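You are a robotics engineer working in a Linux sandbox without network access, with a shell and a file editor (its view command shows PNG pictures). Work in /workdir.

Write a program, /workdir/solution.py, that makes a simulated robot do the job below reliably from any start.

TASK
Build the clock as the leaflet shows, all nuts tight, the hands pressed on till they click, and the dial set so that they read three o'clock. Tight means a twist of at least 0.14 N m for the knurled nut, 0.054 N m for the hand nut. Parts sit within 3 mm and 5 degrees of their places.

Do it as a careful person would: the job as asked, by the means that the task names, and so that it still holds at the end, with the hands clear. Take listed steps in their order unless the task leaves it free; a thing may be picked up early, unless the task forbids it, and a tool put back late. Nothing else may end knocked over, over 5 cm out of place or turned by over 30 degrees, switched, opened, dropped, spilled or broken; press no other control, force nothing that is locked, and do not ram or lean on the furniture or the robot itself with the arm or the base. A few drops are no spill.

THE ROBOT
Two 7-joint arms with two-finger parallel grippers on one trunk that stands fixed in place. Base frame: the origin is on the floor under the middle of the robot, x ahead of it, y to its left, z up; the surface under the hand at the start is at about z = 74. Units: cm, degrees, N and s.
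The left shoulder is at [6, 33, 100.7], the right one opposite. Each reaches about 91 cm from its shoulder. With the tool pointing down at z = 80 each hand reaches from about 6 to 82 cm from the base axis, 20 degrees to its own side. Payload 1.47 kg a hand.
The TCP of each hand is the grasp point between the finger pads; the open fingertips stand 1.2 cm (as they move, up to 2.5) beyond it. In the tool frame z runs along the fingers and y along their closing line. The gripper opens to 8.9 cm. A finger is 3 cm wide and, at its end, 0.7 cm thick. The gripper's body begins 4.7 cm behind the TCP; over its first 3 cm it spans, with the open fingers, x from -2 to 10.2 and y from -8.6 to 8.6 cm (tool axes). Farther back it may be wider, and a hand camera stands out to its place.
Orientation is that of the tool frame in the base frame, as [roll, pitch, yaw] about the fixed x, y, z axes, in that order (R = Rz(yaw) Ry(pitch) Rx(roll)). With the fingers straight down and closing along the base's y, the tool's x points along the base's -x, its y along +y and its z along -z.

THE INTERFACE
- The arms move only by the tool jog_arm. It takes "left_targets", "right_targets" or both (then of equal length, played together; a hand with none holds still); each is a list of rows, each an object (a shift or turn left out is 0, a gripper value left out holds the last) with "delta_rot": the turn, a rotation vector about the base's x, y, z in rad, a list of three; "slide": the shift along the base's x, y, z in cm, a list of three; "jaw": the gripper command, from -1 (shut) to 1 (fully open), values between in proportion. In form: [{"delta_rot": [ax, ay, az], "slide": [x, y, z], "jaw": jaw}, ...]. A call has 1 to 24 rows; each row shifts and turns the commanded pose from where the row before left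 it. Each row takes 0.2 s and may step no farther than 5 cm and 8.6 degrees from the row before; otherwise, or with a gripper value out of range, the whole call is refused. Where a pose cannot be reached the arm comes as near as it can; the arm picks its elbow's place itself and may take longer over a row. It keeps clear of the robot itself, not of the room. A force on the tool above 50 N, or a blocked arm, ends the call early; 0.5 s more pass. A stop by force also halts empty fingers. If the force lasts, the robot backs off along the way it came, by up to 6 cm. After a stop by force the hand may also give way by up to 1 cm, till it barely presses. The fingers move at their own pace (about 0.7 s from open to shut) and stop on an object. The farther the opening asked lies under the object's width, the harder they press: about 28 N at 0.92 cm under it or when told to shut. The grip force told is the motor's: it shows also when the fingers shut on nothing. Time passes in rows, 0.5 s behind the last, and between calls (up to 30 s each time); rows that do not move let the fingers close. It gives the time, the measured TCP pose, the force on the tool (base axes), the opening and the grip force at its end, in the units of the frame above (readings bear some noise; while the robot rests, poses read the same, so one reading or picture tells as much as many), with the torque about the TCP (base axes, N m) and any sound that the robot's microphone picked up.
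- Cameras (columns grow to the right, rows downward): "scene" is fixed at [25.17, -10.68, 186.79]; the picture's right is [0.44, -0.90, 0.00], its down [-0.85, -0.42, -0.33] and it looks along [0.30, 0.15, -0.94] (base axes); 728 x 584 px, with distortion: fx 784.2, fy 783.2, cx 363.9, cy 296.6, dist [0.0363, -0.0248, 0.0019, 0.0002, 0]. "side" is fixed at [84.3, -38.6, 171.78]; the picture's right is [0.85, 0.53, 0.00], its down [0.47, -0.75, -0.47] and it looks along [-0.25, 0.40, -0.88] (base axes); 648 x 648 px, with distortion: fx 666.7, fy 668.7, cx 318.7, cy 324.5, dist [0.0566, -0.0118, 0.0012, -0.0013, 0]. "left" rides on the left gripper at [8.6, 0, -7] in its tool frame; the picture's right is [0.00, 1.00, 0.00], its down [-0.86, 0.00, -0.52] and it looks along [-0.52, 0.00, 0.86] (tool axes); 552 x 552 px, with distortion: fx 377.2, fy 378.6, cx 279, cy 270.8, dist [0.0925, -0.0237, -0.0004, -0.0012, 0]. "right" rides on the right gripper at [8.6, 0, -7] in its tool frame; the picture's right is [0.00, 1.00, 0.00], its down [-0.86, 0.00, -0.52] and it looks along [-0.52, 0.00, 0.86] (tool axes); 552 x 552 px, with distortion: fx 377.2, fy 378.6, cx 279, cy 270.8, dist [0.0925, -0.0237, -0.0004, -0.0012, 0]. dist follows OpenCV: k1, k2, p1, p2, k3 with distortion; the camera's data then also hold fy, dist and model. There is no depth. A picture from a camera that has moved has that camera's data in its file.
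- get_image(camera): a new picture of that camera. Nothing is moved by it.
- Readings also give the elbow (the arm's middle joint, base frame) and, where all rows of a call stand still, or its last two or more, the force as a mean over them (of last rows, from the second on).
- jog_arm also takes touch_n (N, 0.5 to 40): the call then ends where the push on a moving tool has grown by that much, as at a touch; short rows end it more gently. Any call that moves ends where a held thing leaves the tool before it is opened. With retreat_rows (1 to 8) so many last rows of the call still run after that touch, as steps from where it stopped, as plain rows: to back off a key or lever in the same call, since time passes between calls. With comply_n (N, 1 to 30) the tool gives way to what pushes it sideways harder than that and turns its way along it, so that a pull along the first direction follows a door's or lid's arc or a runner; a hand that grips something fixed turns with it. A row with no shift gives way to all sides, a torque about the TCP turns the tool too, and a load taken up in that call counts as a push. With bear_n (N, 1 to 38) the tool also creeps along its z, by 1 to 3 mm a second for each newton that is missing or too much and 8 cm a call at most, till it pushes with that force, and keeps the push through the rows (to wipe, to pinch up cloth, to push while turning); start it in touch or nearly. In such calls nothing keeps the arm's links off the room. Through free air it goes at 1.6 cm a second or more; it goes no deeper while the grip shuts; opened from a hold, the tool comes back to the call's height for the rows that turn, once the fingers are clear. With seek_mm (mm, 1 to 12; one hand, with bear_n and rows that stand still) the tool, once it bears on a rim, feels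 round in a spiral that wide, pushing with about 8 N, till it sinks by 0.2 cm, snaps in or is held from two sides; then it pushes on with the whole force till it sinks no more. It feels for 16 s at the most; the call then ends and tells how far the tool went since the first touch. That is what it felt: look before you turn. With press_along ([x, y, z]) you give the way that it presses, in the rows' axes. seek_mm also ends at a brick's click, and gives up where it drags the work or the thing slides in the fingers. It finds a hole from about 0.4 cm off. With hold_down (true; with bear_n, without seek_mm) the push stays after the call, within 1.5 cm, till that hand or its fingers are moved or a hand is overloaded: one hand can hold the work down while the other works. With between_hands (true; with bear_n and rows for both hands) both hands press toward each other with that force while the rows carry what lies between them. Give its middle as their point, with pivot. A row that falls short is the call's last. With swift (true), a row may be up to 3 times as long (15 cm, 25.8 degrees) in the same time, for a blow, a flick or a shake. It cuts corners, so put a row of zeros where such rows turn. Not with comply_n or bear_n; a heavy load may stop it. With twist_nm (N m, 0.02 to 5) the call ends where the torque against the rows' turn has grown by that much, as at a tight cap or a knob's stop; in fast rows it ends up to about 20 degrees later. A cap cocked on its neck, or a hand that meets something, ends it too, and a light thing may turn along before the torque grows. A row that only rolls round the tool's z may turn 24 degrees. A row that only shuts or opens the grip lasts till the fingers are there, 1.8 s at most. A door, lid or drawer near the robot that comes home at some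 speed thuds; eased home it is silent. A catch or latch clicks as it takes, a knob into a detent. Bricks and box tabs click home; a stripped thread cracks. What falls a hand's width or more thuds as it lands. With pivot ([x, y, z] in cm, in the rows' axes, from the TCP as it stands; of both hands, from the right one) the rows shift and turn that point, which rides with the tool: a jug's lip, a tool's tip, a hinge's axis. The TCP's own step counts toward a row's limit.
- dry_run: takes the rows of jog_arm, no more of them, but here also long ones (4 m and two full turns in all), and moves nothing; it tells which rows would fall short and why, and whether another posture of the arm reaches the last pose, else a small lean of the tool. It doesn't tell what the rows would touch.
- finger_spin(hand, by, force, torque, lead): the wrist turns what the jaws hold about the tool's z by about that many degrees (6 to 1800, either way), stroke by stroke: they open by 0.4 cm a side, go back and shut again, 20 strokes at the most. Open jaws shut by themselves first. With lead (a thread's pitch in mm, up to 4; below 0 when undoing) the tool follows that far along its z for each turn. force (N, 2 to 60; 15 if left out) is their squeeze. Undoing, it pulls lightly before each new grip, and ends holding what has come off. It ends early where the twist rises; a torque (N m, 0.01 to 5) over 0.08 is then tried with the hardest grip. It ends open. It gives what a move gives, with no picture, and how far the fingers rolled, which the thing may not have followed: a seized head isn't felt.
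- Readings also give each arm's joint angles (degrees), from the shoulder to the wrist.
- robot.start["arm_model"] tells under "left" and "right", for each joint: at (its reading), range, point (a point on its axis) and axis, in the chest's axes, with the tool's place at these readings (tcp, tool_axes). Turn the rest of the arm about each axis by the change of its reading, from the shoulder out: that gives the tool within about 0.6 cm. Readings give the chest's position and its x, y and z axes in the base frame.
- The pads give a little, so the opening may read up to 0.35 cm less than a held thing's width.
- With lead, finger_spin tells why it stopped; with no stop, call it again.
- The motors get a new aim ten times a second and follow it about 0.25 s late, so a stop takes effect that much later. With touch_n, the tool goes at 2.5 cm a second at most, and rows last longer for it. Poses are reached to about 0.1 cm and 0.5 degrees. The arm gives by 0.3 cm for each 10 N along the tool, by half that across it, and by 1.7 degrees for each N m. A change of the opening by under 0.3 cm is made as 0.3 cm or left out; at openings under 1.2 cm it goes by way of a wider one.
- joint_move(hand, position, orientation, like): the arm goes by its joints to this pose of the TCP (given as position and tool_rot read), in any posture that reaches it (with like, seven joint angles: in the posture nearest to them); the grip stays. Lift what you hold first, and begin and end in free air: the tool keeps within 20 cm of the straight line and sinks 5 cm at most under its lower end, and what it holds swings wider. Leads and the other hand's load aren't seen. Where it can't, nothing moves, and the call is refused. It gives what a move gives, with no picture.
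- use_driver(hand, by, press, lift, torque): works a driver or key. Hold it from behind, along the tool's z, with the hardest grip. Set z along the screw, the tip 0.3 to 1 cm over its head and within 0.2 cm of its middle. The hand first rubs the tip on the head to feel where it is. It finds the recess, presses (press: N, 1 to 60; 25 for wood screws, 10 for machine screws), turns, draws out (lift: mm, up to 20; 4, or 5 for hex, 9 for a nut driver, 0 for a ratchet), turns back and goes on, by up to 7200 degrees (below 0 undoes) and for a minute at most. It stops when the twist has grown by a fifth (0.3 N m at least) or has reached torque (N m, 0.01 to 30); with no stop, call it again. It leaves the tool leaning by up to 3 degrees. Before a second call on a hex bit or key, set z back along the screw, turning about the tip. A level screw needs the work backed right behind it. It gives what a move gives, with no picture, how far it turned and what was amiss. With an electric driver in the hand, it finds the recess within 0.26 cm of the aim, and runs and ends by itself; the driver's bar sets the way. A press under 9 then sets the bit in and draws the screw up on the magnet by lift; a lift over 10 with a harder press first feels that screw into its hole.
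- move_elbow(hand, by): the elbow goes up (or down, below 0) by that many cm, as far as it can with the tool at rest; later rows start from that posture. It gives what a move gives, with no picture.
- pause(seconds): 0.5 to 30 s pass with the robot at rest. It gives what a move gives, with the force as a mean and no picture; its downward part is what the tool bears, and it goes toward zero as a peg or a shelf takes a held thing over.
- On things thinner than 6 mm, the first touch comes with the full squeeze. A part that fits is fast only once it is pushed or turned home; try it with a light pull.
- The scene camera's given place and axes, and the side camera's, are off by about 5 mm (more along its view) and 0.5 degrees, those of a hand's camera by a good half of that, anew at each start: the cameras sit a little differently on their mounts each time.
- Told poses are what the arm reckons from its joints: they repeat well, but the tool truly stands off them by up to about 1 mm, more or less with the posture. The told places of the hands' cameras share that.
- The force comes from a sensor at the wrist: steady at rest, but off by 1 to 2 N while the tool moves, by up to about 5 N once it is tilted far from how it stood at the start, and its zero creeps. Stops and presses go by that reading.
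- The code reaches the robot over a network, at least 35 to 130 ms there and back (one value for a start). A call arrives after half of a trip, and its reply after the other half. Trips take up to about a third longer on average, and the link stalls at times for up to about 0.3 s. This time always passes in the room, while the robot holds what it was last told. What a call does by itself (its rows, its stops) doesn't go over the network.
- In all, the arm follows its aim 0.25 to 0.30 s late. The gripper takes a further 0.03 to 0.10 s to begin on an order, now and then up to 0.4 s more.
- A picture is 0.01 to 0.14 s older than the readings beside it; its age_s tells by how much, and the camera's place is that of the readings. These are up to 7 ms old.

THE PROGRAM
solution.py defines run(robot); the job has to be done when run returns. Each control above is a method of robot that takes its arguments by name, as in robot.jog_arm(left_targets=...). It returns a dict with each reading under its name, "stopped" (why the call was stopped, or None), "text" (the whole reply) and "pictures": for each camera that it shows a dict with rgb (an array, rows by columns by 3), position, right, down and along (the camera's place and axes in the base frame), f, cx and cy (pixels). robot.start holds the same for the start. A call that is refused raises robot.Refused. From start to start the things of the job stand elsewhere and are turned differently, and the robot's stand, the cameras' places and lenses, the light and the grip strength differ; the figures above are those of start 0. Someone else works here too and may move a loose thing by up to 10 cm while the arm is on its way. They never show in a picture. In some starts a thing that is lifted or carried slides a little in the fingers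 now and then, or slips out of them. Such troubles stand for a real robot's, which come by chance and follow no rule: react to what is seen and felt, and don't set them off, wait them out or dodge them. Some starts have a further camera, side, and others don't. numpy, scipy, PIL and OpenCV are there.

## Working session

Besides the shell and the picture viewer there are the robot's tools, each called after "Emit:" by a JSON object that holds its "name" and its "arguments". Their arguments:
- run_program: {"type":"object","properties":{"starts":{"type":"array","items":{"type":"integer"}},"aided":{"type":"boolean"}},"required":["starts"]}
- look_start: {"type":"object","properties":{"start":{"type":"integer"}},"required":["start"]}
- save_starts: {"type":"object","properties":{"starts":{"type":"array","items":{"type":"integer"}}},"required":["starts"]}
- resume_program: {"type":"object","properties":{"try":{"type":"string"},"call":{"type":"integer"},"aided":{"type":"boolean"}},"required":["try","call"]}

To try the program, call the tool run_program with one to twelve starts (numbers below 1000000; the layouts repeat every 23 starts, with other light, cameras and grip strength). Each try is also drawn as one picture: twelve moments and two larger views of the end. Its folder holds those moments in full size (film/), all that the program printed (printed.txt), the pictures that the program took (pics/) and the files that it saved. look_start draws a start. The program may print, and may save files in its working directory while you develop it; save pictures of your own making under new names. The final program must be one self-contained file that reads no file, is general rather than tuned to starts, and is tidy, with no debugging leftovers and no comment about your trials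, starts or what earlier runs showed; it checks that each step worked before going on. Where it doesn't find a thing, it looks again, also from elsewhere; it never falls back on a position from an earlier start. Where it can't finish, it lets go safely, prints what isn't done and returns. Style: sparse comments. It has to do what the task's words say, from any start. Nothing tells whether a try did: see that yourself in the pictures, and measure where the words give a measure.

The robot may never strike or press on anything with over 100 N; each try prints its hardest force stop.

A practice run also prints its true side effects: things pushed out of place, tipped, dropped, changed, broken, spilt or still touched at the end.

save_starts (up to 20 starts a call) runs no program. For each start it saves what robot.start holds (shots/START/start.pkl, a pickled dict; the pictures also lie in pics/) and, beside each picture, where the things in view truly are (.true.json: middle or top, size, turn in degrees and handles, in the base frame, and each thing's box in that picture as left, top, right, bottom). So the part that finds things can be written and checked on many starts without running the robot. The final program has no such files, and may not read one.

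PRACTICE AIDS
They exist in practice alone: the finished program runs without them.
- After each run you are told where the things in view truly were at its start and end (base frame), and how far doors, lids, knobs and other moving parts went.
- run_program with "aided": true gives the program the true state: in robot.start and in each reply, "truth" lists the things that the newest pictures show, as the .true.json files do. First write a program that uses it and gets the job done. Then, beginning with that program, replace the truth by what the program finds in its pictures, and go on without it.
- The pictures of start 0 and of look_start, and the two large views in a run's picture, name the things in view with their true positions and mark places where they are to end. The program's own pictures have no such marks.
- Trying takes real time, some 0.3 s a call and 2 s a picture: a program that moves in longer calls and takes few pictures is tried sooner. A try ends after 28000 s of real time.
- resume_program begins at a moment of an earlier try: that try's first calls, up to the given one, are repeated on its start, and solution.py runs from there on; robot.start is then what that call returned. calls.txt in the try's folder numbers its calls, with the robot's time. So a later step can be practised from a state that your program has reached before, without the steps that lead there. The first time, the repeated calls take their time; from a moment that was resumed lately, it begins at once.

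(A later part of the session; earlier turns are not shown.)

```bash
cd /workdir/dev; cat src/b_shapes.py; cat rv.py; cat bench.py; cat hook.py
```

```text
# ---------------------------------------------------------------- shapes

GREEN, STEEL, WOOD, BRASS, MAHOGANY, COPPER, BLUE, DARK = range(8)


class Shape:
    """Edge samples by which a thing is recognised, and surface points that the hand must miss.

    An edge shows when just one of its two faces shows its colour to the camera. It is judged by
    the change of material across it and, with the share given as shading, by its direction.
    """

    def __init__(self, colour, middle, radius, period=0, grain=0.2, gloss=0):
        self.colour, self.middle, self.radius = colour, np.array(middle, float), radius
        self.period, self.grain, self.gloss = period, grain, gloss
        self.edges = np.zeros((0, 15), np.float32)
        self.cloud = np.zeros((0, 3))

    @cached_property
    def hull(self):
        return self.cloud[ConvexHull(self.cloud).vertices]

    @cached_property
    def attitudes(self):
        """The ways in which the thing can lie on a flat top, other than upright."""
        ups = -ConvexHull(self.cloud).equations[:, :3]
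        if not self.period:
            ups = np.c_[np.hypot(ups[:, 0], ups[:, 1]), np.zeros(len(ups)), ups[:, 2]]
        steady = []
        for up in ups[ups[:, 2] < 0.97]:
            if any(up @ other > np.cos(np.radians(25)) for other in steady):
                continue
            heights = (self.cloud - self.middle) @ up
            support = (self.cloud - self.middle - np.outer(heights, up))[heights < heights.min() + 0.04]
            outward = spokes(24) @ Rotation.align_vectors([Z], [up])[0].as_matrix()
            if np.ptp(support, axis=0).max() > 0.8 and (support @ outward.T).max(0).min() > -0.2:
                steady.append(up)
        return [frame(rotation=Rotation.align_vectors([Z], [up])[0].as_matrix()) for up in steady]

    @cached_property
    def few_edges(self):
        """For a rough search: every other sample, but all those of round walls."""
        wall = self.edges[:, 5] != 0
        rest = self.edges[~wall][::2].copy()
        rest[:, 13] *= 2
        return np.vstack([self.edges[wall], rest])

    def showing(self, points, normals, eyes, ups):
        """For each eye and up direction: which faces are turned to the eye and do not just mirror the table."""
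        facing = eyes @ normals - (normals * points).sum(0)
        if not self.gloss:
            return facing > 0
        return np.maximum(0, facing) * (ups @ normals) > self.gloss * np.sum((eyes - self.middle) * ups, 1, keepdims=True)

    def edge(self, points, tangent, face, other, colour, weight, shading=0.5):
        columns = [np.broadcast_to(c, points.shape) for c in (points, tangent, face, other)]
        extra = np.tile([colour, weight / len(points), shading], (len(points), 1))
        self.edges = np.vstack([self.edges, np.hstack(columns + [extra])]).astype(np.float32)

    def border(self, points, tangent, face, colour, weight, shading=0.5, sideways=False):
        """The edge of a flat face; with sideways, also as it shows when the face is seen edge on."""
        self.edge(points, tangent, Z * face, 0, colour, weight, shading)
        if sideways:
            side = np.cross(tangent, Z * face)
            self.edge(points, tangent, Z * face, 0.55 * side + 0.83 * Z * face, colour, weight, shading)

    def rim(self, radius, z, colour, weight=1.0, at=(0, 0), face=1, inner=False, count=20, **manner):
        out = spokes(count)
        tangent = np.cross(Z, out) * face * (-1 if inner else 1)
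        self.border(out * radius + [*at, z], tangent, face, colour, weight, **manner)

    def outline(self, corners, z, colour, weight=1.0, step=0.5, face=1, closed=True, **manner):
        corners = at_height(corners, z)
        sides = list(zip(corners, np.roll(corners, -1, 0)))[:None if closed else -1]
        total = sum(np.linalg.norm(b - a) for a, b in sides)
        for a, b in sides:
            length = np.linalg.norm(b - a)
            count = max(1, round(length / step))
            along = (np.arange(count)[:, None] + 0.5) / count
            self.border(a + along * (b - a), (b - a) / length * face, face, colour, weight * length / total, **manner)

    def wall(self, radius, heights, colour, weight=1.0, at=(0, 0), count=14):
        for z in heights:
            self.edge(spokes(count) * radius + [*at, z], -Z, spokes(count, 0.5), spokes(count, -0.5),
                      colour, weight * count / 2 / len(heights))

    def lathe(self, profile, colour, weight=1.0, count=20, shading=0.5):
        """The edges between the bands of a turned surface, given by radii and heights from the foot up."""
        out = spokes(count)
        normals = [(out * rise - Z * run) / np.hypot(run, rise) for run, rise in np.diff(profile, axis=0)]
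        for (radius, z), above, below in zip(profile[1:], normals[1:], normals):
            self.edge(out * radius + Z * z, np.cross(Z, out), above, below, colour, weight, shading)

    def tube(self, radius, bottom, top, at=(0, 0), inner=0.0):
        rings = [(radius, z) for z in span(bottom, top, 0.4)]
        rings += [(r, top) for r in np.arange(inner, radius - 0.2, 0.45)]
        self.cloud = np.vstack([self.cloud] + [spokes(int(r * 18) + 1) * r + [*at, z] for r, z in rings])

    def slab(self, xs, ys, top, step=0.4, pose=np.eye(4)):
        points = grid(span(*xs, step), span(*ys, step))
        self.cloud = np.vstack([self.cloud, apply(pose, at_height(points, top))])


def spokes(count, phase=0.0):
    angle = (np.arange(count) + phase) * 2 * np.pi / count
    return np.c_[np.cos(angle), np.sin(angle), np.zeros(count)]


def rectangle(x, y):
    return [(-x, -y), (x, -y), (x, y), (-x, y)]


def mirrored(side):
    return [(x, -y) for x, y in side] + [(x, y) for x, y in side[::-1] if y]


def add_hub(shape, above, below, pinion=0.615):
    shape.rim(0.615, 4.2, STEEL, 0.8, count=12, sideways=True)
    shape.rim(0.27, 4.2, DARK, 0.8, count=8)
    shape.wall(0.615, span(above + 0.3, 3.9, 0.7), STEEL, 0.8 if below else 0.3)
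    shape.rim(pinion, 0.03, STEEL, 0.6, face=-1, count=12, sideways=True)
    shape.rim(0.27, 0, DARK, 0.5, face=-1, count=8)
    if below:
        shape.wall(pinion, span(0.3, below - 0.6, 0.7), STEEL, 0.45 * (below - 0.6))
    shape.tube(0.6, 0, 4.2)


def wheel(colour, top, inner, outer, tips):
    shape = Shape(colour, (0, 0, top), outer + 0.08, gloss=0.25 * (colour == STEEL))
    add_hub(shape, top, top - 0.3, pinion=0.73)
    disc = [(0, top - 0.3), (outer, top - 0.3), (outer, top), (0, top)]
    shape.lathe(disc, colour, 1.6, 24, shading=0.1 if shape.gloss else 0.2)
    for z, face in ((top, 1), (top - 0.3, -1)):
        shape.rim(inner, z, colour, 0.8, face=face, inner=True)
    shape.tube(tips, top - 0.3, top)
    return shape


def barrel():
    shape = Shape(BRASS, (0, 0, 1.4), 2.85)
    add_hub(shape, 1.4, 0)
    shape.rim(2.17, 1.4, BRASS, 1.0, count=24, shading=1)
    shape.rim(2.79, 0.58, BRASS, 2.0, count=28, shading=0.2, sideways=True)
    shape.rim(2.79, 0.1, BRASS, 2.0, face=-1, count=28, shading=0.2, sideways=True)
    shape.rim(1.92, 0.03, BRASS, 1.5, face=-1, inner=True, count=24, shading=1)
    shape.tube(2.72, 0.1, 0.6, inner=2.2)
    shape.tube(2.15, 0.6, 1.4)
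    return shape


def anchor():
    shape = Shape(BLUE, (0, -0.15, 2.3), 2.6, period=360)
    add_hub(shape, 2.95, 2.65)
    for side in (-1, 1):
        arm = turn(Z, -90 + side * 53.6)
        corners = apply(arm, [(x, y, 0) for x, y in mirrored([(0.8, 0.25), (2.32, 0.25), (2.57, 0)])])
        shape.outline(corners[:, :2], 2.95, BLUE, 0.9, 0.35, closed=False, sideways=True)
        shape.outline(corners[:, :2], 2.65, BLUE, 0.9, 0.35, face=-1, closed=False, sideways=True)
        for z in (2.65, 2.95):
            shape.slab((0.6, 2.5), (-0.25, 0.25), z, pose=arm)
    shape.rim(0.79, 2.95, BLUE, 0.4, count=12, sideways=True)
    shape.rim(0.79, 2.65, BLUE, 0.4, face=-1, count=12, sideways=True)
    shape.tube(0.79, 2.65, 2.95, inner=0.79)
    return shape


def nut(colour, radius, height, hole, collar, neck):
    """A knurled body with a plain top, on a narrower collar."""
    shape = Shape(colour, (0, 0, height / 2), radius, gloss=0.4 * (colour == STEEL))
    shape.lathe([(0, neck), (radius, neck), (radius, height), (0, height)], colour, 1.2, 16)
    shape.wall(radius, span(neck + 0.2, height - 0.2, 1), colour, 0.4)
    shape.rim(hole, height, DARK, 0.8, count=8)
    shape.rim(hole, 0.08, DARK, 0.8, face=-1, count=8)
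    shape.rim(collar, 0.05, colour, 0.5, face=-1, count=12, shading=1)
    shape.wall(collar, [neck / 2], colour, 0.15)
    shape.tube(radius, neck, height)
    shape.tube(collar, 0, neck)
    return shape


def pointer(side, yaw):
    shape = Shape(BLUE, (0, 0, 0.5), side[-1][0], period=360)
    for z, face in ((1.0, 1), (0, -1)):
        shape.rim(0.72, z, BLUE, 1.2, face=face, count=16, sideways=True)
        shape.rim(0.27, z, DARK, 0.8, face=face, count=8)
    shape.wall(0.72, (0.3, 0.7), BLUE, 0.3)
    shape.tube(0.72, 0, 1.0)
    corners = apply(turn(Z, yaw), [(x, y, 0) for x, y in mirrored(side)])[:, :2]
    for z, face in ((0.2, 1), (0, -1)):
        shape.outline(corners, z, BLUE, 2.5, 0.35, face=face, closed=False, sideways=True)
        shape.slab((0.7, side[-1][0]), (-0.2, 0.2), z, pose=turn(Z, yaw))
    return shape


def bell():
    shape = Shape(STEEL, (0, 0, 1.0), 2.35, gloss=0.4)
    angles = np.radians(np.linspace(0, 80, 10))
    shape.lathe(np.c_[np.cos(angles), np.sin(angles)] ** 0.7 * (2.45, 1.82), STEEL, 1.5)
    shape.rim(0.33, 1.8, DARK, 1.0, count=12)
    shape.rim(0.33, 1.65, DARK, 0.5, face=-1, count=12)
    shape.rim(2.4, 0, STEEL, 2.0, face=-1, count=24)
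    for radius, bottom, top in ((2.35, 0, 0.6), (1.9, 0.6, 1.2), (1.3, 1.2, 1.8)):
        shape.tube(radius, bottom, top, inner=max(0.0, 2 * radius - 2.6))
    return shape


COLLARS = {"knurled nut": 0.66, "hand nut": 0.53}
PEGS = [(4.55, 1.2), (-4.55, -1.2)]
PILLARS = [(7.81, -1.5), (-7.81, -1.5)]
BELL_PILLAR = (-8.81, 4.51)
CENTRE_PIN = (0, -1.5)
PINS = {"barrel": (-3.51, -1.5), "centre wheel": CENTRE_PIN, "copper wheel": (2.2, -3.5),
        "escape wheel": (4.7, -2.41), "anchor": (4.7, 0.51)}


def plate():
    shape = Shape(BRASS, (0, 0, 0.4), 9.6, period=180, grain=0.4)
    shape.outline(rectangle(9.2, 2.69), 0.4, BRASS, 3.0, 0.7)
    shape.rim(0.7, 1.7, BRASS, 0.4, count=12)
    shape.rim(0.32, 1.7, DARK, 0.5, count=8)
    for x, _ in PILLARS:
        shape.rim(0.36, 0.4, BRASS, 0.25, at=(x, 0), inner=True, count=8)
    for peg in PEGS:
        shape.rim(0.44, 1.2, BRASS, 0.2, at=peg, count=8, shading=1)
        shape.tube(0.44, 0.4, 1.7, at=peg)
    shape.slab((-9.2, 9.2), (-2.7, 2.7), 0.4)
    shape.slab((-9.2, 9.2), (-2.7, 2.7), 0, step=20)
    shape.tube(0.7, 0.4, 1.7)
    return shape


def ring():
    shape = Shape(STEEL, (0, 0, 0.3), 5.85, period=360, grain=0.4)
    shape.rim(5.82, 0.3, STEEL, 1.5, count=48)
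    shape.rim(3.58, 0.3, STEEL, 1.0, inner=True, count=32)
    for peg in PEGS:
        shape.rim(0.24, 0.3, DARK, 0.35, at=peg, count=8)
    shape.tube(5.85, 0, 0.3, inner=3.6)
    return shape


def posts():
    """What stands on the plinth; its outline alone does not tell one end from the other."""
    shape = Shape(BRASS, (0, 0, 2.45), 14.2, period=360, grain=0.7)
    for at, shoulder in ((PILLARS[0], 6.8), (PILLARS[1], 6.8), (BELL_PILLAR, 6.1)):
        shape.rim(0.7, shoulder, BRASS, 0.2, at, count=10)
        shape.wall(0.54, (3.8, 4.6, 5.4), BRASS, 0.15, at)
        shape.wall(0.29, (shoulder + 0.7, shoulder + 1.2), STEEL, 0.15, at)
        shape.tube(0.7, 2.5, shoulder, at)
        shape.tube(0.3, shoulder, shoulder + 1.6, at)
    for at in PINS.values():
        shape.tube(0.24, 2.5, 11.5 if at == CENTRE_PIN else 6.6, at)
    return shape


def plinth():
    shape = posts()
    shape.outline(rectangle(9.965, 6.069), 2.45, BRASS, 4.0, 0.6)
    shape.outline(rectangle(11.93, 7.44), 1.9, MAHOGANY, 4.0, 0.6, shading=0.2)
    shape.slab((-12, 12), (-7.5, 7.5), 2.45, step=0.6)
    shape.slab((-12, 12), (-7.5, 7.5), 0, step=3)
    return shape


def board():
    shape = Shape(WOOD, (0, 0, 1.0), 13.5, period=180, grain=0.7)
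    shape.outline(rectangle(11, 7.8), 1.0, WOOD, 1.0, 0.8)
    shape.slab((-11, 11), (-7.8, 7.8), 1.0, step=0.5)
    shape.slab((-11, 11), (-7.8, 7.8), 0, step=3)
    for peg in grid((-7, 0, 7), (-4, 4)):
        shape.tube(0.2, 1.0, 2.4, peg)
    return shape


SHAPES = {
    "plinth": plinth(), "board": board(), "front plate": plate(), "chapter ring": ring(),
    "barrel": barrel(), "centre wheel": wheel(BRASS, 1.95, 1.75, 2.28, 2.2),
    "copper wheel": wheel(COPPER, 2.4, 1.46, 1.96, 1.88), "escape wheel": wheel(STEEL, 2.92, 1.16, 1.66, 1.72),
    "anchor": anchor(), "bell": bell(),
    "minute hand": pointer([(0.7, 0.23), (4.9, 0.12), (5.4, 0)], 90),
    "hour hand": pointer([(0.7, 0.18), (2.25, 0.18), (2.66, 0.56), (3.8, 0)], 0),
    "knurled nut": nut(BRASS, 1.09, 1.2, 0.32, COLLARS["knurled nut"], 0.3),
    "hand nut": nut(STEEL, 0.85, 1.08, 0.27, COLLARS["hand nut"], 0.25),
}


# ---------------------------------------------------------------- the gripper

OPEN = 8.89


def tip(opening):
    """How far the fingertips stand beyond the TCP."""
    return np.sqrt(5.5 ** 2 - (opening / 2 - 0.9) ** 2) - 3.03


def finger_boxes(opening):
    """Corners (low, high) in the tool frame."""
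    end, face = tip(opening), opening / 2
    one = np.array([[(-1.58, face, end - 3.9), (1.58, face + 0.71, end)],
                    [(-0.9, face + 0.7, end - 3.9), (0.9, face + 1.35, end - 0.9)],
                    [(-1.9, face + 0.3, end - 5.2), (1.9, face + 2.4, end - 3.2)],
                    [(-1.9, face + 0.2, -4.7), (1.9, max(5.2, face + 4.1), end - 4.6)]])
    other = one.copy()
    other[:, :, 1] = -one[:, ::-1, 1]
    return np.vstack([one, other])


BODY_BOXES = np.array([[(-2.2, -5.5, -7.7), (2.2, 5.5, -4.7)],
                       [(2.0, -2.3, -10.5), (10.6, 2.3, -4.7)],
                       [(-5.2, -5.5, -14.0), (4.5, 5.5, -7.7)],
                       [(-5.5, -5.5, -27.0), (5.5, 5.5, -14.0)]])
PALM_BOX = np.array([[(-2.2, -5.5, -6.0), (2.4, 5.5, -4.1)]])


def corners_of(boxes):
    picks = np.array([[i >> 2, i >> 1 & 1, i & 1] for i in range(8)])
    return boxes[:, picks, np.arange(3)]


HAND_OUTLINE = corners_of(np.vstack([BODY_BOXES, finger_boxes(OPEN)])).reshape(-1, 3)


def open_fingers():
    """The outline that the open fingers show to the hand's own camera."""
    shape = Shape(DARK, (0, 0, 0), 5.0)
    face = OPEN / 2
    lines = [((1.585, face + 0.704, -0.2), (1.585, face + 0.704, 0.77), 12),
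             ((1.435, face + 0.6, 1.12), (1.435, face + 0.3, 1.12), 4),
             ((1.1, face, 1.051), (-1.1, face, 1.051), 14),
             ((-1.451, face, 0.65), (-1.451, face, -2.15), 20)]
    for side in (1, -1):
        for a, b, count in lines:
            points = np.linspace(a, b, count) * [1, side, 1]
            along = (points[-1] - points[0]) / np.linalg.norm(points[-1] - points[0])
            shape.edge(points, along * side, -Z, 0, DARK, count)
    return shape


# helpers for looking into a run's folder
from clock import *
import pickle,glob,sys,time,json,os
from sheet import sheet,crop
np.set_printoptions(precision=2,suppress=True,linewidth=170)
NAME={'clock plinth':'plinth','wheel board':'board','spring barrel':'barrel','clock anchor':'anchor','clock bell':'bell'}
def rundir(r): return glob.glob(f'/workdir/runs/{r}')[0] if '_' in str(r) else sorted(glob.glob(f'/workdir/runs/*_start{r}'))[-1]
_st={}
def state(r,n=None):
    d=rundir(r); fs=sorted(glob.glob(d+'/state*.pkl'),key=lambda f:int(f.split('state')[-1][:-4]))
    f=[x for x in fs if n is None or int(x.split('state')[-1][:-4])<=n]; f=f[-1] if f else fs[0]
    if f not in _st: _st[f]=pickle.load(open(f,'rb'))
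    return _st[f]
def pic(r,n):
    d=rundir(r); p,T,rep=pickle.load(open(d+'/p%04d.pkl'%n,'rb')); p['rgb']=cv2.imdecode(p['rgb'],1)
    import re; w={'l':OPEN,'r':OPEN}
    for l in open(d+'/trace.txt'):
        if m:=re.match(r'   \.\d+ \d+s \S+ ([lr])\d+ .* w([\d.]+) J',l): w[m[1]]=float(m[2])
        if l.startswith('   .%d pic'%n): side=l.split()[-1]; break
    a=state(r)['arms'][side=='right']
    for t in T: t['kind']=NAME.get(t['name'],t['name'])
    v=View(p,a['mount'],a['green'],w[side[0]],side); v.T=T; v.rep=rep
    return v
def true_pose(v,kind,near=None):
    C=[t for t in v.T if t['kind']==kind]
    if not C: return None
    t=min(C,key=lambda t:0 if near is None else np.linalg.norm(np.subtract(t['centre'],near)))
    sh=SHAPES[kind]; c=(sh.cloud.min(0)+sh.cloud.max(0))/2
    return frame(t['centre'])@turn(Z,t['yaw'])@frame(-c)
def overlay(v,shape,pose,size=300,label=None,r=None):
    E=shape.edges; o=(apply(inverse(pose),[v.pose[:3,3]]),pose[None,2,:3]); k=(shape.showing(E[:,:3].T,E[:,6:9].T,*o)^shape.showing(E[:,:3].T,E[:,9:12].T,*o))[0]
    u=v.pixels(apply(pose,E[k,:3])); c=(u.max(0)+u.min(0))/2; r=r or np.ptp(u,axis=0).max()*.65+4
    im=crop(v.rgb,c,r,size,label)
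    for q in (u-c)*size/2/r+size/2: cv2.circle(im,tuple(np.round(q*16).astype(int)),16,(255,0,255),-1,cv2.LINE_AA,4)
    return im
def show(ims,cols=None): sheet(ims,cols or min(len(ims),3),'/workdir/view/a.png')
def pics(r): return sorted(int(f[-8:-4]) for f in glob.glob(rundir(r)+'/p[0-9]*.pkl'))
def survey_views(r): return [pic(r,n) for n in pics(r)[:12]]
def all_truth(V):
    out=[]
    for v in V:
        for t in v.T:
            if not any(o['name']==t['name'] and np.linalg.norm(np.subtract(o['centre'],t['centre']))<.5 for o in out): out.append(t)
    return out
KINDS=[s.kind for s in STEPS]
import truth as TR
def unplain(v):
    if isinstance(v,list): return [unplain(x) for x in v]
    if isinstance(v,tuple) and v and isinstance(v[0],str) and v[0]=='@':
        o=object.__new__(globals()[v[1]]); o.__dict__.update({k:unplain(x) for k,x in v[2].items()}); return o
    return v
def upgrade(j):
    if j.ground is not None and j.ground.bare.ndim==1:
        j.ground.bare=np.pad(j.ground.bare.reshape(74,-1),((0,0),(10,7)))
    if getattr(j,'was_bare',None) is None or not j.was_bare.any():
        j.was_bare=j.ground.bare.copy() if j.ground is not None else as_map(np.zeros(len(CELLS),bool))
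    table=CELLS[morph(j.was_bare,cv2.MORPH_OPEN,3).ravel()] if j.was_bare.any() else CELLS
    for a in j.arms: a.edges=np.array([table.min(0),table.max(0)])
    return j
def job(r,n=None):
    st=state(r,n); j=object.__new__(Job); j.__dict__.update({k:unplain(v) for k,v in st.items()}); j.arms=[object.__new__(Arm) for _ in range(2)]
    j.todo=STEPS[-len(j.todo):]
    for a,d in zip(j.arms,st['arms']): a.__dict__.update(d)
    return upgrade(j)
def topmap(j,k=6):
    im=np.zeros((len(CELL_XS)*k,len(CELL_YS)*k,3),np.uint8); im[...,1]=cv2.resize(j.ground.bare.reshape(len(CELL_XS),-1).astype(np.uint8)*70,None,fx=k,fy=k,interpolation=0)
    def put(c,col):
        for p in c: cv2.circle(im,(int((p[1]-CELL_YS[0]+.5)*k),int((p[0]-CELL_XS[0]+.5)*k)),1,col(p),-1)
    put(np.vstack([j.ground.low,j.ground.bulky]),lambda p:(255,int(min(255,(p[2]-74)*12)),0))
    for t in [j.plinth]+j.loose: put(t.cloud(),lambda p:(90,140,255))
    return np.ascontiguousarray(im[::-1,::-1])
# righting bench: lays a part in a given attitude, then lets the real code recover it
def bench(job):
    global releases
    os.makedirs('/tmp/claims', exist_ok=True)
    for idx in range(99):
        try: os.mkdir('/tmp/claims/%d' % idx); break
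        except FileExistsError: pass
    tests = CFG['right'][idx % len(CFG['right'])]
    real, real_direct = releases, Job.direct_costs
    def true_tilt(kind, near):
        C = [t for t in _S['all'][::-1] if _NAME.get(t['name'], t['name']) == kind]
        return min(C[:12], key=lambda t: np.linalg.norm(near - t['centre']))['tilt'] if C else -1
    job.survey(0)
    for kind, up in tests:
        up = np.array(up) / np.linalg.norm(up); step = [s for s in STEPS if s.kind == kind][0]
        job.todo = [step] + [s for s in STEPS if s is not step]; job.doubts = []; job.misses = []
        def fake(k, grip, holds):
            R = real(k, grip, holds); out = []
            for h, ways in zip(holds, R):
                parts = np.array([aimed(0, l) @ inverse(h) for l in ways[:, 1]])
                falls = ways[:, 2] - TABLE + (parts[:, 2, :3] @ SHAPES[k].hull.T).min(1) + parts[:, 2, 3]
                ang = np.degrees(np.arccos(np.clip(parts[:, 2, :3] @ up, -1, 1))) if SHAPES[k].period else np.abs([tilt(p) - np.degrees(np.arccos(up[2])) for p in parts])
                ways[:, 0] = ang / 3 + 2 * falls; out.append(ways[np.argsort(ways[:, 0])])
            return np.reshape(out, R.shape)
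        releases = fake; Job.direct_costs = lambda s, arm, st, th, holds: np.full(len(holds), np.inf)
        note('\n=== SABOTAGE', kind, up); got = []; mine = None
        for _ in range(4):
            try:
                allk = [t for t in job.loose if t.kind == kind]
                if mine is not None and allk: keep = min(allk, key=lambda t: np.linalg.norm(t.middle - mine)); job.loose = [t for t in job.loose if t.kind != kind or t is keep] ; job.ground.low = np.vstack([job.ground.low] + [t.cloud() for t in allk if t is not keep])
                arm = job.pick(step); job.set_down(arm, step); mine = job.loose[-1].middle
            except (Setback, ValueError) as e: note('## sab setback', e); job.clear_hands(step)
            job.survey(0)
            if mine is None: continue
            got.append(true_tilt(kind, mine))
            if abs(got[-1] - np.degrees(np.arccos(up[2]))) < 8: break
        releases, Job.direct_costs = real, real_direct
        note('\n=== RECOVER', kind, got, 'call', _S['n']); snapshot(job); n0 = _S['n']; ok = False; setbacks = 0; why = []
        class Done(Exception): pass
        def put_on(arm, step, yaw): raise Done(arm)
        job.put_on = put_on; real_survey = job.survey
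        def only_mine():
            allk = [t for t in job.loose if t.kind == kind]
            if len(allk) > 1 and mine is not None:
                keep = min(allk, key=lambda t: np.linalg.norm(t.middle - mine) - 30 * (tilt(t.pose) > 25)); job.loose = [t for t in job.loose if t.kind != kind or t is keep]
                job.ground.low = np.vstack([job.ground.low] + [t.cloud() for t in allk if t is not keep])
        def survey(v): real_survey(v); only_mine()
        job.survey = survey; only_mine()
        while setbacks < 5:
            try:
                if setbacks: job.clear_hands(step); job.survey(setbacks - 1)
                _place(job, step)
            except Done as d:
                arm = d.args[0]; ok = true_tilt(kind, (arm.pose @ arm.held.pose)[:3, 3]); note('## READY', ok)
                try: job.set_down(arm, step)
                except Setback as e: note(e)
                break
            except (Setback, ValueError) as e: note('## setback', e); why.append(str(e)[-18:]); setbacks += 1
        del job.put_on, job.survey
        _print(kind, 'want %.0f' % np.degrees(np.arccos(up[2])), 'got', got, '->', 'FAIL' if ok is False else 'ok t%s' % ok, 'calls %d-%d' % (n0, _S['n']), why)
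        job.clear_hands(step)
        if ok is False or kind == 'knurled nut': job.survey(0)


# ================================================================ development hook
import pickle, time, traceback, json, os, resource
CFG = json.load(open('/workdir/dev/cfg.json'))
np.set_printoptions(precision=2, suppress=True, linewidth=200)
_NAME = {'clock plinth': 'plinth', 'wheel board': 'board', 'spring barrel': 'barrel', 'clock anchor': 'anchor', 'clock bell': 'bell'}
_T = open('trace.txt', 'w', buffering=1)
TRIES = CFG.get('skip') or TRIES
_S = dict(n=0, t=0, truth=[], pics=0, depth=0, all=[])
_print = print
def note(*a): _print(*a, file=_T)
def print(*a):
    note('##', *a)
    if not str(a[0]).startswith(('fitted', '  ', 'setback')): _print('[%d]' % _S['n'], ' '.join(map(str, a))[:40])

class Proxy:
    def __init__(s, robot, start): s.r, s.start, s.Refused = robot, start, robot.Refused
    def __getattr__(s, name):
        def call(**k):
            try: r = getattr(s.r, name)(**k)
            except s.Refused as e:
                note('   .refused', name, e); raise
            _S['n'] += 1; _S['t'] = r.get('t', _S['t'])
            if name == 'get_image':
                _S['pics'] += 1; _S['truth'] = [t for t in r.get('truth') or [] if 'centre' in t]; _S['all'] += _S['truth']
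                p = r['pictures'][k['camera']]; p['n'] = _S['n']
                pickle.dump((dict(p, rgb=cv2.imencode('.png', p['rgb'])[1]), _S['truth'], {q: v for q, v in r.items() if q not in ('pictures', 'truth', 'text')}), open('p%04d.pkl' % _S['n'], 'wb'))
                note('   .%d pic %s' % (_S['n'], k['camera']))
                return r
            h = k.get('hand') or ('left' if 'left_targets' in k else 'right')
            rows = k.get(h + '_targets', [])
            o = {q: (np.round(v, 1).tolist() if isinstance(v, list) else v) for q, v in k.items() if q not in ('hand', h + '_targets', 'orientation', 'position', 'like', 'press_along')}
            note('   .%d %.0fs %s %s%d %s p%s F%s w%.2f J%s %s %s' % (_S['n'], _S['t'], name[:5], h[0], len(rows), o or '', np.array(r[h + '_position']), np.array(r[h + '_force']).round(1), r[h + '_opening'],
                 np.array(r[h + '_joint angles']).round().astype(int).tolist(), 'STOP ' + r['stopped'] if r['stopped'] else '', 'HEARD ' + str(r['heard']) if r.get('heard') else ''))
            if name == 'finger_spin' or 'seek_mm' in k: note('    ', {q: v for q, v in r.items() if q not in ('text', 'pictures', 'truth', 't', 'stopped') and not q.startswith(('left', 'right', 'chest'))})
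            return r
        return call

def versus(kind, pose, pool=None):
    sh = SHAPES[kind]; c = (sh.cloud.min(0) + sh.cloud.max(0)) / 2; p = apply(pose, c)
    C = [t for t in (pool or _S['truth']) if _NAME.get(t['name'], t['name']) == kind]
    o = '%s at %s y%.0f t%.0f' % (kind, pose[:3, 3], heading(pose), tilt(pose))
    if not C: return o
    t = min(C[::-1], key=lambda t: np.linalg.norm(p - t['centre']))
    return o + ' | err %s y%.1f true tilt %s foot %s' % (p - t['centre'], wrap(heading(pose) - t['yaw'], sh.period) if sh.period else 0, t['tilt'], t['foot_top_z'][0])

def after(cls, name, report):
    old = getattr(cls, name)
    def new(self, *a, **k):
        t0 = time.process_time(); out = old(self, *a, **k)
        note('%s(%.1fs):' % (name, time.process_time() - t0), report(self, out, *a, **k)); return out
    setattr(cls, name, new)

exec(open('/workdir/dev/reports.py').read())

def snapshot(job):
    robots = [a.robot for a in job.arms]
    for a in job.arms: a.robot = None; a.reply = {k: v for k, v in a.reply.items() if k not in ('pictures',)}
    pickle.dump({k: ([dict(a.__dict__, held=None) for a in v] if k == 'arms' else plain(v)) for k, v in job.__dict__.items()}, open('state%d.pkl' % _S['n'], 'wb'))
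    for a, r in zip(job.arms, robots): a.robot = r
def plain(v):
    if isinstance(v, list): return [plain(x) for x in v]
    if isinstance(v, (Thing, Step, Ground)): return ('@', type(v).__name__, {k: plain(x) for k, x in v.__dict__.items()})
    return v
def unplain(v):
    if isinstance(v, list): return [unplain(x) for x in v]
    if isinstance(v, tuple) and v and isinstance(v[0], str) and v[0] == '@':
        o = object.__new__(globals()[v[1]]); o.__dict__.update({k: unplain(x) for k, x in v[2].items()}); return o
    return v
_place = Job.place
def place(self, step):
    note('\n=== %s (call %d, %.0fs, cpu %.0f)' % (step.kind, _S['n'], _S['t'], time.process_time())); snapshot(self)
    _S['left'] = len(self.todo)
    if len(STEPS) - len(self.todo) >= CFG.get('until', 99): raise KeyboardInterrupt
    return _place(self, step)
Job.place = place

exec(open('/workdir/dev/bench.py').read())
def upgrade(j):
    if j.ground is not None and j.ground.bare.ndim==1:
        j.ground.bare=np.pad(j.ground.bare.reshape(74,-1),((0,0),(10,7)))
    if getattr(j,'was_bare',None) is None or not j.was_bare.any():
        j.was_bare=j.ground.bare.copy() if j.ground is not None else as_map(np.zeros(len(CELLS),bool))
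    table=CELLS[morph(j.was_bare,cv2.MORPH_OPEN,3).ravel()] if j.was_bare.any() else CELLS
    for a in j.arms: a.edges=np.array([table.min(0),table.max(0)])
    return j
def run(robot):
    try:
        if 'arm_model' in robot.start and not CFG.get('state'): job = Job(Proxy(robot, robot.start))
        else:
            st = pickle.load(open('/workdir/runs/' + CFG['state'], 'rb')); job = object.__new__(Job); px = Proxy(robot, robot.start)
            _S['n'] = int(CFG['state'].split('state')[1][:-4])
            job.__dict__.update({k: unplain(v) for k, v in st.items()}); job.arms = [object.__new__(Arm) for _ in range(2)]
            job.todo = STEPS[-len(job.todo):]; job.brought = False
            for a, d in zip(job.arms, st['arms']): a.__dict__.update(d); a.robot = px; a.reply = robot.start; a.pose = a.measured()
            upgrade(job)
        if CFG.get('right'): bench(job); raise KeyboardInterrupt
        job.build()
        while CFG.get('skip') and job.todo and job.todo[0].kind != 'front plate':
            print('SKIP', job.todo.pop(0).kind); job.brought = False
            if job.todo: job.build()
    except KeyboardInterrupt: pass
    except Exception:
        note(traceback.format_exc()); _print(traceback.format_exc()[-700:])
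    _print('calls %d pics %d sim %.0fs cpu %.0fs mem %dMB' % (_S['n'], _S['pics'], _S['t'], time.process_time(), resource.getrusage(0).ru_maxrss / 1024))
```

```bash
cd /workdir/dev; cp old/final_032.py ../solution.py; cat build.sh; grep -n -v '^   \.' ../runs/035_start225/trace.txt | awk '/RECOVER copper/{f=1} f{print; n++} n>16{exit}' | cut -c1-260; echo; grep -n -v '^   \.' ../runs/035_start227/trace.txt | awk '/RECOVER centre/{f=1} f{print; n++} n>16{exit}' | cut -c1-260; cat reports.py
```

```text
#!/bin/bash
# build.sh [dev]: concatenates src/*.py into dev/clock.py and solution.py
cd /workdir/dev; cat src/*.py > clock.py
if [ "$1" = dev ]; then cat clock.py hook.py > ../solution.py; elif [ "$1" = final ]; then cp clock.py ../solution.py; fi
1041:=== RECOVER copper wheel [59, 125, 180] call 725
1042:plan_pick(0.1s): cost 2.7 right direct True w1.2+1.5 pitch 0 lean 0
1046:track(0.1s): True s0.54 copper wheel at [ 57.17 -42.05  74.  ] y0 t0 | err [0.27 0.15 0.  ] y0.0 true tilt 180 foot 74.0
1049:track(0.0s): True s0.53 copper wheel at [ 57.18 -42.08  74.  ] y0 t0 | err [0.28 0.12 0.  ] y0.0 true tilt 180 foot 74.0
1054:gauge(0.0s): s0.51 inhand [-0.2   0.01  5.26] lean 0.0 copper wheel at [ 57.08 -41.93  73.98] y0 t0 | err [ 0.08  0.09 -0.02] y0.0 true tilt 179 foot 74.0
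1056:## READY 179
1066:
1067:=== SABOTAGE anchor [ 0.    0.75 -0.66]
1068:plan_pick(0.6s): cost 21.8 left direct False w1.2+1.5 pitch -40 lean 40
1077:track(2.6s): True s0.43 anchor at [50.87  2.83 74.  ] y-30 t0
1080:track(0.1s): True s0.47 anchor at [50.88  2.79 74.  ] y-30 t0
1085:gauge(0.0s): s0.38 inhand [3.56 0.   4.91] lean 40.0 anchor at [50.89  2.95 74.01] y-31 t0
1122:survey(26.2s): 
1123:   s0.73 plinth at [37.2  -3.99 73.93] y-55 t0 | err [ 0.1   0.11 -0.02] y0.5 true tilt 0 foot 74.0
1124:   s0.58 board at [54.84 24.38 74.  ] y90 t0 | err [-0.26 -0.12  0.  ] y0.2 true tilt 0 foot 74.0
1125:   s0.62 front plate at [ 42.4  -31.72  75.09] y146 t10 | err [ 0.22  0.22 -0.08] y0.0 true tilt 9 foot 74.0
1126:   s0.66 chapter ring at [ 65.24 -30.53  75.4 ] y-94 t0 | err [0.24 0.17 0.05] y0.2 true tilt 0 foot 75.4

1201:=== RECOVER centre wheel [124, 180] call 838
1202:plan_pick(2.3s): cost 31.6 right direct False w4.4+1.5 pitch 150 lean 30
1209:track(0.8s): False s0.42 centre wheel at [ 56.56 -29.85  74.12] y91 t12 | err [-0.05  0.06  0.08] y0.0 true tilt 180 foot 74.0
1210:plan_pick(0.3s): cost 1.1 right direct True w1.2+1.5 pitch 0 lean 12
1218:track(0.1s): True s0.53 centre wheel at [ 56.75 -29.86  74.09] y91 t8 | err [0.   0.06 0.07] y0.0 true tilt 180 foot 74.0
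1221:track(0.1s): True s0.48 centre wheel at [ 56.69 -29.91  74.09] y91 t9 | err [-0.02  0.06  0.06] y0.0 true tilt 180 foot 74.0
1226:gauge(0.0s): s0.50 inhand [-0.89 -0.04  5.17] lean 10.0 centre wheel at [ 55.86 -29.83  74.26] y92 t19 | err [-0.39 -0.09  0.15] y0.0 true tilt 175 foot 73.8
1228:## READY 175
1238:
1239:=== SABOTAGE barrel [ 0.  0. -1.]
1240:plan_pick(0.4s): cost 36.5 left direct False w1.2+1.5 pitch -40 lean 40
1246:track(0.1s): True s0.52 barrel at [69.29 35.1  74.03] y0 t2 | err [-0.01  0.19  0.02] y0.0 true tilt 0 foot 74.0
1249:track(0.1s): True s0.42 barrel at [69.26 35.23 74.  ] y-0 t0 | err [-0.04  0.23  0.  ] y0.0 true tilt 0 foot 74.0
1254:gauge(0.0s): s0.33 inhand [ 3.07 -0.01  4.74] lean 40.0 barrel at [69.33 35.25 73.99] y-0 t0 | err [-0.07  0.26 -0.01] y0.0 true tilt 1 foot 74.0
1292:survey(43.8s): 
1293:   s0.68 plinth at [41.12 -3.97 73.94] y-95 t0 | err [ 0.32  0.13 -0.01] y0.2 true tilt 0 foot 74.0
1294:   s0.59 board at [52.76 30.06 74.  ] y100 t0 | err [-0.14  0.06  0.  ] y0.3 true tilt 0 foot 74.0
after(Job, 'survey', lambda j, o, v: ''.join('\n   s%.2f ' % t.score + versus(t.kind, t.pose, _S['all']) for t in [j.plinth] + j.loose))
after(Job, 'track_plinth', lambda j, o, *a: 's%.2f ' % j.plinth.score + versus('plinth', j.plinth.pose))
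after(Job, 'track', lambda j, o, t, views, first: '%s s%.2f ' % (o, t.score) + versus(t.kind, t.pose))
after(Job, 'gauge', lambda j, o, arm, view, *a: 's%.2f inhand %s lean %.1f ' % (arm.held.score, arm.held.pose[:3, 3], 180 - tilt(arm.held.pose)) + versus(arm.held.kind, view.tool @ arm.held.pose))
after(Job, 'plan_pick', lambda j, o, t, step, *a: o and 'cost %.1f %s direct %s w%.1f+%.1f pitch %.0f lean %.0f' % (o.cost, o.arm.side, o.direct, o.grip.width, o.grip.slack, o.load().pitch, 180 - tilt(o.tool)))
after(Job, 'inspect', lambda j, o, view, step, yaw, h: 'None' if o is None else 's%.2f dz %.2f yaw %.1f ' % (o.score, o.pose[2, 3] - h, heading(o.pose)) + versus(o.kind, j.plinth.pose @ o.pose))
after(Job, 'lower', lambda j, o, arm, step: '%s dz %.2f off %s' % (o, j.height(arm) - step.rest, (arm.pose @ arm.held.pose - j.goal(step, 0))[:2, 3]))
after(Job, 'search_clock', lambda j, o, step: o and 's%.2f ' % o.score + versus(o.kind, o.pose))
after(Job, 'feel_for', lambda j, o, step: bool(o))
after(Job, 'press', lambda j, o, *a: o)
after(Job, 'is_fast', lambda j, o, *a: o)
after(Job, 'recheck', lambda j, view, arm: 'slid %.2f ' % apart(arm.held.pose, arm.held.gauged) + versus(arm.held.kind, view.tool @ arm.held.pose))
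_low = low_path
def low_path(*a):
    p = _low(*a)
    if p is None: note('low_path: None')
    return p
if CFG.get('nospin'):
    def _screw(self, arm, step, hold): pass
    Job.screw = _screw
if CFG.get('drop'):
    _follow = Arm.follow; _D = dict(rng=None, last=None)
    def follow(self, path):
        if _D['rng'] is None: _D['rng'] = np.random.default_rng(int(abs(path[0][0, 3]) * 1e4) + CFG.get('seed', 0))
        rng = _D['rng']; key = (self.held.kind, _S.get('left'))
        if key != _D['last'] and len(path) > 6 and (not CFG.get('kinds') or self.held.kind in CFG['kinds']):
            _D['last'] = key
            if rng.random() < CFG['drop']:
                k = min(len(path) - 3, rng.integers(*CFG.get('rows', (4, 13))))
                rows = [jog_row(b[:3, 3] - a[:3, 3], rotation_between(a, b)) for a, b in zip([self.pose, *path[1:k + 2]], path[1:k + 3])]
                rows[k - 1]['jaw'] = jaw(self.held.grip.width + 0.8)
                kind, self.held = self.held.kind, None
                self.jog(rows)
                raise Setback(f'TEST drop of the {kind}')
        return _follow(self, path)
    Arm.follow = follow
```

```bash
cd /workdir/dev; cat src/c_vision.py
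```

```text
# ---------------------------------------------------------------- pictures

# Each material's run of (log R/G, log B/G), counted from the colour of the table's green top.
CHROMA = {GREEN: [(-0.1, -0.05), (0.07, 0.07)], STEEL: [(0.17, 0.28), (0.3, 0.06)],
          WOOD: [(0.35, -0.02), (0.45, -0.12)], BRASS: [(0.38, -0.38), (0.5, -0.58), (0.8, -0.9)],
          MAHOGANY: [(0.4, 0.16), (0.66, -0.06)], COPPER: [(0.6, -0.2), (0.9, -0.38)],
          BLUE: [(-0.02, 0.48), (-0.15, 0.95)]}
CAMERA = frame((8.63, 0, -7.01)) @ turn(Y, -31.13) @ turn(Z, 90)


def colour_table():
    cells = grid(np.arange(256), np.arange(256)) / 80 - 1.6
    runs = [np.vstack([np.linspace(a, b, 12) for a, b in zip(run, run[1:])]) for run in CHROMA.values()]
    gaps = np.stack([np.min([np.sum((cells - c) ** 2, 1) for c in run], 0) for run in runs], -1)
    likeness = np.exp(-(gaps - gaps.min(1, keepdims=True)) / (2 * 0.085 ** 2))
    return (255 * likeness / likeness.sum(1, keepdims=True)).astype(np.uint8).reshape(256, 256, -1)


COLOURS = colour_table()


def table_colour(pictures):
    logs = np.log(np.vstack([p["rgb"][:330:5, ::5].reshape(-1, 3) for p in pictures]) + 8.0)
    chroma = logs[:, ::2] - logs[:, 1:2]
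    green = chroma[(chroma[:, 0] < -0.03) & (chroma[:, 1] < 0)]
    return np.median(green, 0) if len(green) else np.zeros(2)


def slopes(image):
    image = cv2.GaussianBlur(image, (0, 0), 0.7)
    return cv2.Sobel(image, cv2.CV_32F, 1, 0) / 8, cv2.Sobel(image, cv2.CV_32F, 0, 1) / 8


def packed(*layers):
    return np.clip(np.dstack(layers) * 127 + 128.5, 1, 255).astype(np.uint8)


def told_camera(picture):
    left, _, right = np.linalg.svd(np.array([picture[k] for k in ("right", "down", "along")], float).T)
    return frame(picture["position"], left @ right)


class View:
    """An undistorted hand camera picture with its material and edge maps at several scales."""

    def __init__(self, picture, mount, green, opening, side=None):
        self.lens = np.array([[picture["f"], 0, picture["cx"]],
                              [0, picture.get("fy", picture["f"]), picture["cy"]], [0, 0, 1]], float)
        self.size = picture["rgb"].shape[1::-1]
        where = cv2.initUndistortRectifyMap(self.lens, np.array(picture.get("dist", np.zeros(5)), float),
                                            None, self.lens, self.size, cv2.CV_32FC1)
        self.rgb = cv2.remap(np.ascontiguousarray(picture["rgb"]), *where, cv2.INTER_CUBIC,
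                             borderMode=cv2.BORDER_REPLICATE)
        self.tool = told_camera(picture) @ inverse(CAMERA)
        self.pose = self.tool @ mount
        self.matrix = self.lens @ inverse(self.pose)[:3]
        self.green, self.side, self.levels = green, side, {}
        self.clear = np.zeros(self.rgb.shape[:2], np.uint8)
        self.clear[3:-3, 3:-3] = 255
        self.clear[(np.min(where, 0) < 2) | (where[0] > self.size[0] - 3) | (where[1] > self.size[1] - 3)] = 0
        if opening is not None:
            self.clear = self.without(apply(self.tool, corners_of(np.vstack([finger_boxes(opening), PALM_BOX])))).clear

    def pixels(self, points):
        image = np.asarray(points) @ self.matrix[:, :3].T + self.matrix[:, 3]
        return image[..., :2] / np.maximum(image[..., 2:], 0.5)

    def without(self, clouds):
        """The same picture with the outlines of these clouds left out."""
        hidden = np.zeros_like(self.clear)
        for cloud in clouds:
            cv2.fillConvexPoly(hidden, cv2.convexHull(np.clip(self.pixels(cloud), -3000, 3000).astype(np.int32)), 255)
        part = copy(self)
        part.clear, part.levels = self.clear & ~cv2.dilate(hidden, np.ones((5, 5), np.uint8)), {}
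        return part

    def window(self, point, radius):
        """The part of the picture round a point, or None if that is out of sight."""
        outline = self.pixels(point + spokes(12) @ self.pose[:3, :3].T * radius)
        low = np.clip(outline.min(0) - 12, 0, self.size).astype(int)
        high = np.clip(outline.max(0) + 12, 0, self.size).astype(int)
        if (high - low).min() < 32:
            return None
        part = copy(self)
        part.rgb, part.clear = (image[low[1]:high[1], low[0]:high[0]] for image in (self.rgb, self.clear))
        part.matrix = self.matrix - np.outer([*low, 0], self.matrix[2])
        part.size, part.levels = tuple(high - low), {}
        return part

    def scale_at(self, point):
        return self.lens[0, 0] / np.linalg.norm(self.pose[:3, 3] - point)

    def level_for(self, point, grain):
        return int(np.clip(round(np.log2(grain * self.scale_at(point))), 0, 4))

    def materials(self, level):
        logs = np.log(cv2.GaussianBlur(self.rgb.astype(np.float32), (0, 0), 0.6) + 8)
        cell = np.clip((logs[..., ::2] - logs[..., 1:2] - self.green + 1.6) * 80 + 0.5, 0, 255).astype(np.uint8)
        shares = COLOURS[cell[..., 0], cell[..., 1]]
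        glare = np.clip((self.rgb[..., 1] - 205.0) * 10, 0, 255).astype(np.uint8)
        for metal in (STEEL, BRASS, COPPER):
            shares[..., metal] = np.maximum(shares[..., metal], glare)
        for _ in range(level):
            shares = cv2.pyrDown(shares)
        return shares

    def maps(self, level):
        """Edge directions with the clear mask, and the stacked slopes of all materials."""
        if level not in self.levels:
            image, clear = self.rgb.astype(np.float32), self.clear
            for _ in range(level):
                image, clear = cv2.pyrDown(image), cv2.pyrDown(clear)
            dx, dy = slopes(np.sqrt(image + 4))
            xx, yy, xy = (dx * dx).sum(2), (dy * dy).sum(2), (dx * dy).sum(2)
            energy = 0.5 * (xx + yy) + cv2.GaussianBlur(xx + yy, (0, 0), 2.0) + 0.12
            edges = packed((xx - yy) / energy, 2 * xy / energy, (clear > 160) * 1.0)
            shares = self.materials(level)
            layers = [packed(*slopes(shares[..., i] * np.float32(3.2 / 255))) for i in range(DARK)]
            dx, dy = slopes(np.log(image.max(2) + 8) * -4.5)
            length = np.maximum(1, 0.6 + 0.4 * np.hypot(dx, dy) * 1.6)
            self.levels[level] = edges, np.vstack(layers + [packed(dx / length, dy / length)]), shares
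        return self.levels[level]

    def indices(self, points, level):
        last = (np.array(self.size) - 1) // 2 ** level
        return np.clip(np.round(self.pixels(points) / 2 ** level), 0, last).astype(int).T

    def shares_at(self, points, level):
        """The materials that show at these points, and whether each point is in sight."""
        edges, _, shares = self.maps(level)
        u, v = self.indices(points, level)
        return shares[v, u] / 255, edges[v, u, 2] > 128

    def colours_at(self, points):
        u, v = self.indices(points, 0)
        return self.rgb[v, u][self.clear[v, u] > 0]


def agreement(shape, poses, views, grain, rough=False):
    """How well the shape's edges lie on like edges of the pictures: about 0 to 1 for each pose."""
    samples = shape.few_edges if rough else shape.edges
    points, faces, others = samples[:, :3].T, samples[:, 6:9].T, samples[:, 9:12].T
    middles = poses[:, :3, :3] @ shape.middle + poses[:, :3, 3]
    total, weight = np.zeros((2, len(poses)))
    for view in views:
        half = np.array(view.size) / 2
        seen = np.flatnonzero((np.abs(view.pixels(middles) - half) < half + 25 * shape.radius - 20).all(1))
        if not len(seen):
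            continue
        level = view.level_for(middles[seen].mean(0), grain)
        edges, atlas, _ = view.maps(level)
        for part in np.array_split(seen, len(seen) * len(samples) // 60000 + 1):
            eyes = np.einsum("ni,nij->nj", view.pose[:3, 3] - poses[part, :3, 3], poses[part, :3, :3])
            eyes, ups = eyes.astype(np.float32), poses[part, 2, :3].astype(np.float32)
            front = shape.showing(points, faces, eyes, ups)
            shows = front ^ shape.showing(points, others, eyes, ups)
            used = shows.any(0)
            if not used.any():
                continue
            rows, front, shows = samples[used].T, front[:, used], shows[:, used]
            camera = (view.matrix @ poses[part]).astype(np.float32)
            image, along = camera[:, :, :3] @ rows[:3] + camera[:, :, 3:], camera[:, :, :3] @ rows[3:6]
            depth = np.maximum(image[:, 2], 0.5)
            u, v = image[:, 0] / depth, image[:, 1] / depth
            du, dv = along[:, 0] - u * along[:, 2], along[:, 1] - v * along[:, 2]
            length = np.hypot(du, dv) + 1e-3
            du, dv, u, v = du / length, dv / length, u / 2 ** level, v / 2 ** level
            edge = cv2.remap(edges, u, v, cv2.INTER_LINEAR, borderValue=(128, 128, 128)) - np.float32(128)
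            slope = cv2.remap(atlas, u, v + rows[12] * len(edges), cv2.INTER_LINEAR) - np.float32(128)
            across = edge[..., 0] * (dv * dv - du * du) - edge[..., 1] * 2 * du * dv
            inward = (slope[..., 0] * dv - slope[..., 1] * du) * np.where(front, np.float32(1), np.float32(-1))
            count = shows * (edge[..., 2] > 100) * rows[13] * np.minimum(1, length / view.lens[0, 0])
            total[part] += (count * (inward + rows[14] * (across - inward))).sum(1) / 127
            weight[part] += count.sum(1)
    return total / (weight + 0.25)


def fit(shape, pose, views, spread, grains, axes=None, top=None, trust=0.003, rounds=8, count=64):
    """Climbs to the best pose nearby by repeated sampling, from coarse to fine.

    spread tells how far the pose may be off along and about the axes (cm, degrees); 0 holds
    that freedom. With top, the shape's lowest point stays at that height.
    """
    axes = frame(apply(pose, shape.middle)) if axes is None else axes
    spread = np.array(spread, float)
    free = np.flatnonzero(spread)

    def poses_for(draws):
        steps = np.zeros((len(draws), 6))
        steps[:, free] = draws * spread[free]
        moves = np.tile(np.eye(4), (len(steps), 1, 1))
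        moves[:, :3, :3] = Rotation.from_rotvec(np.radians(steps[:, 3:])).as_matrix()
        moves[:, :3, 3] = steps[:, :3]
        poses = axes @ moves @ (inverse(axes) @ pose)
        if top is not None:
            poses[:, 2, 3] = top - (poses[:, 2, :3] @ shape.hull.T).min(1)
        return poses

    rng = np.random.default_rng(0)
    mean, cover = np.zeros(len(free)), np.eye(len(free))
    unit = np.repeat([1, 57 / max(shape.radius, 1.0)], 3)[free] / spread[free]
    for grain in grains:
        cover = cover + np.diag(np.minimum(0.5, 0.7 * grain * unit) ** 2)
        for _ in range(rounds):
            draws = mean + rng.standard_normal((count, len(free))) @ np.linalg.cholesky(cover).T
            draws[0] = mean
            scores = agreement(shape, poses_for(draws), views, grain) - trust * (draws ** 2).sum(1)
            best = draws[np.argsort(-scores)[:count // 7]]
            cover = 0.3 * cover + 0.7 * (best - mean).T @ (best - mean) / len(best) + 1e-8 * np.eye(len(free))
            mean = best.mean(0)
    poses = poses_for(mean[None])
    return poses[0], float(agreement(shape, poses, views, grains[-1])[0])


def slide_between(shape, in_hand, before, after, farthest):
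    """How far a held part has sunk in the fingers between two pictures, and how alike it looks in them."""
    samples, pose = shape.edges[shape.edges[:, 8] >= 0], before.tool @ in_hand
    outlook = apply(inverse(pose), [before.pose[:3, 3]]), pose[None, 2, :3]
    front, back = (shape.showing(samples[:, :3].T, samples[:, i:i + 3].T, *outlook)[0] for i in (6, 9))
    samples = samples[front ^ back]
    points, weights = apply(in_hand, samples[:, :3]), np.where(samples[:, 12] == DARK, 3, 1) * samples[:, 13]
    around = grid(np.arange(-3, 4), np.arange(-3, 4))

    def pattern(view, sunk):
        where = view.pixels(apply(view.tool, points) - sunk * Z)[:, None] + around
        edges = cv2.remap(view.maps(0)[0], where.astype(np.float32), None, cv2.INTER_LINEAR) / 127 - 1.008
        return edges[..., :2] * (edges[..., 2:] > 0.8) * np.sqrt(weights)[:, None, None]

    reference, slides = pattern(before, 0), np.arange(-0.4, farthest, 0.025)
    likeness = [np.sum(reference * now) / np.sqrt(np.sum(reference ** 2) * np.sum(now ** 2) + 1e-6)
                for now in (pattern(after, sunk) for sunk in slides)]
    return float(slides[np.argmax(likeness)]), float(max(likeness))


def camera_mount(pictures, green):
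    """Where the camera truly sits on its hand, from the outline of the open fingers."""
    blend = dict(pictures[0], rgb=np.mean([p["rgb"] for p in pictures], 0).astype(np.uint8))
    view = View(blend, CAMERA, green, None)
    shape, axes = open_fingers(), view.tool @ CAMERA
    tool = fit(shape, view.tool, [view], (0.3, 0.3, 0.6, 0, 0, 0), (0.5, 0.25, 0.12), axes, rounds=9, count=128)[0]
    axes = tool @ frame(rotation=CAMERA[:3, :3])
    tool, score = fit(shape, tool, [view], (0.1, 0.1, 0.1, 0.3, 0.3, 0.4), (0.06, 0.03), axes,
                      trust=0.001, rounds=20, count=128)
    return inverse(tool) @ view.pose, score
```

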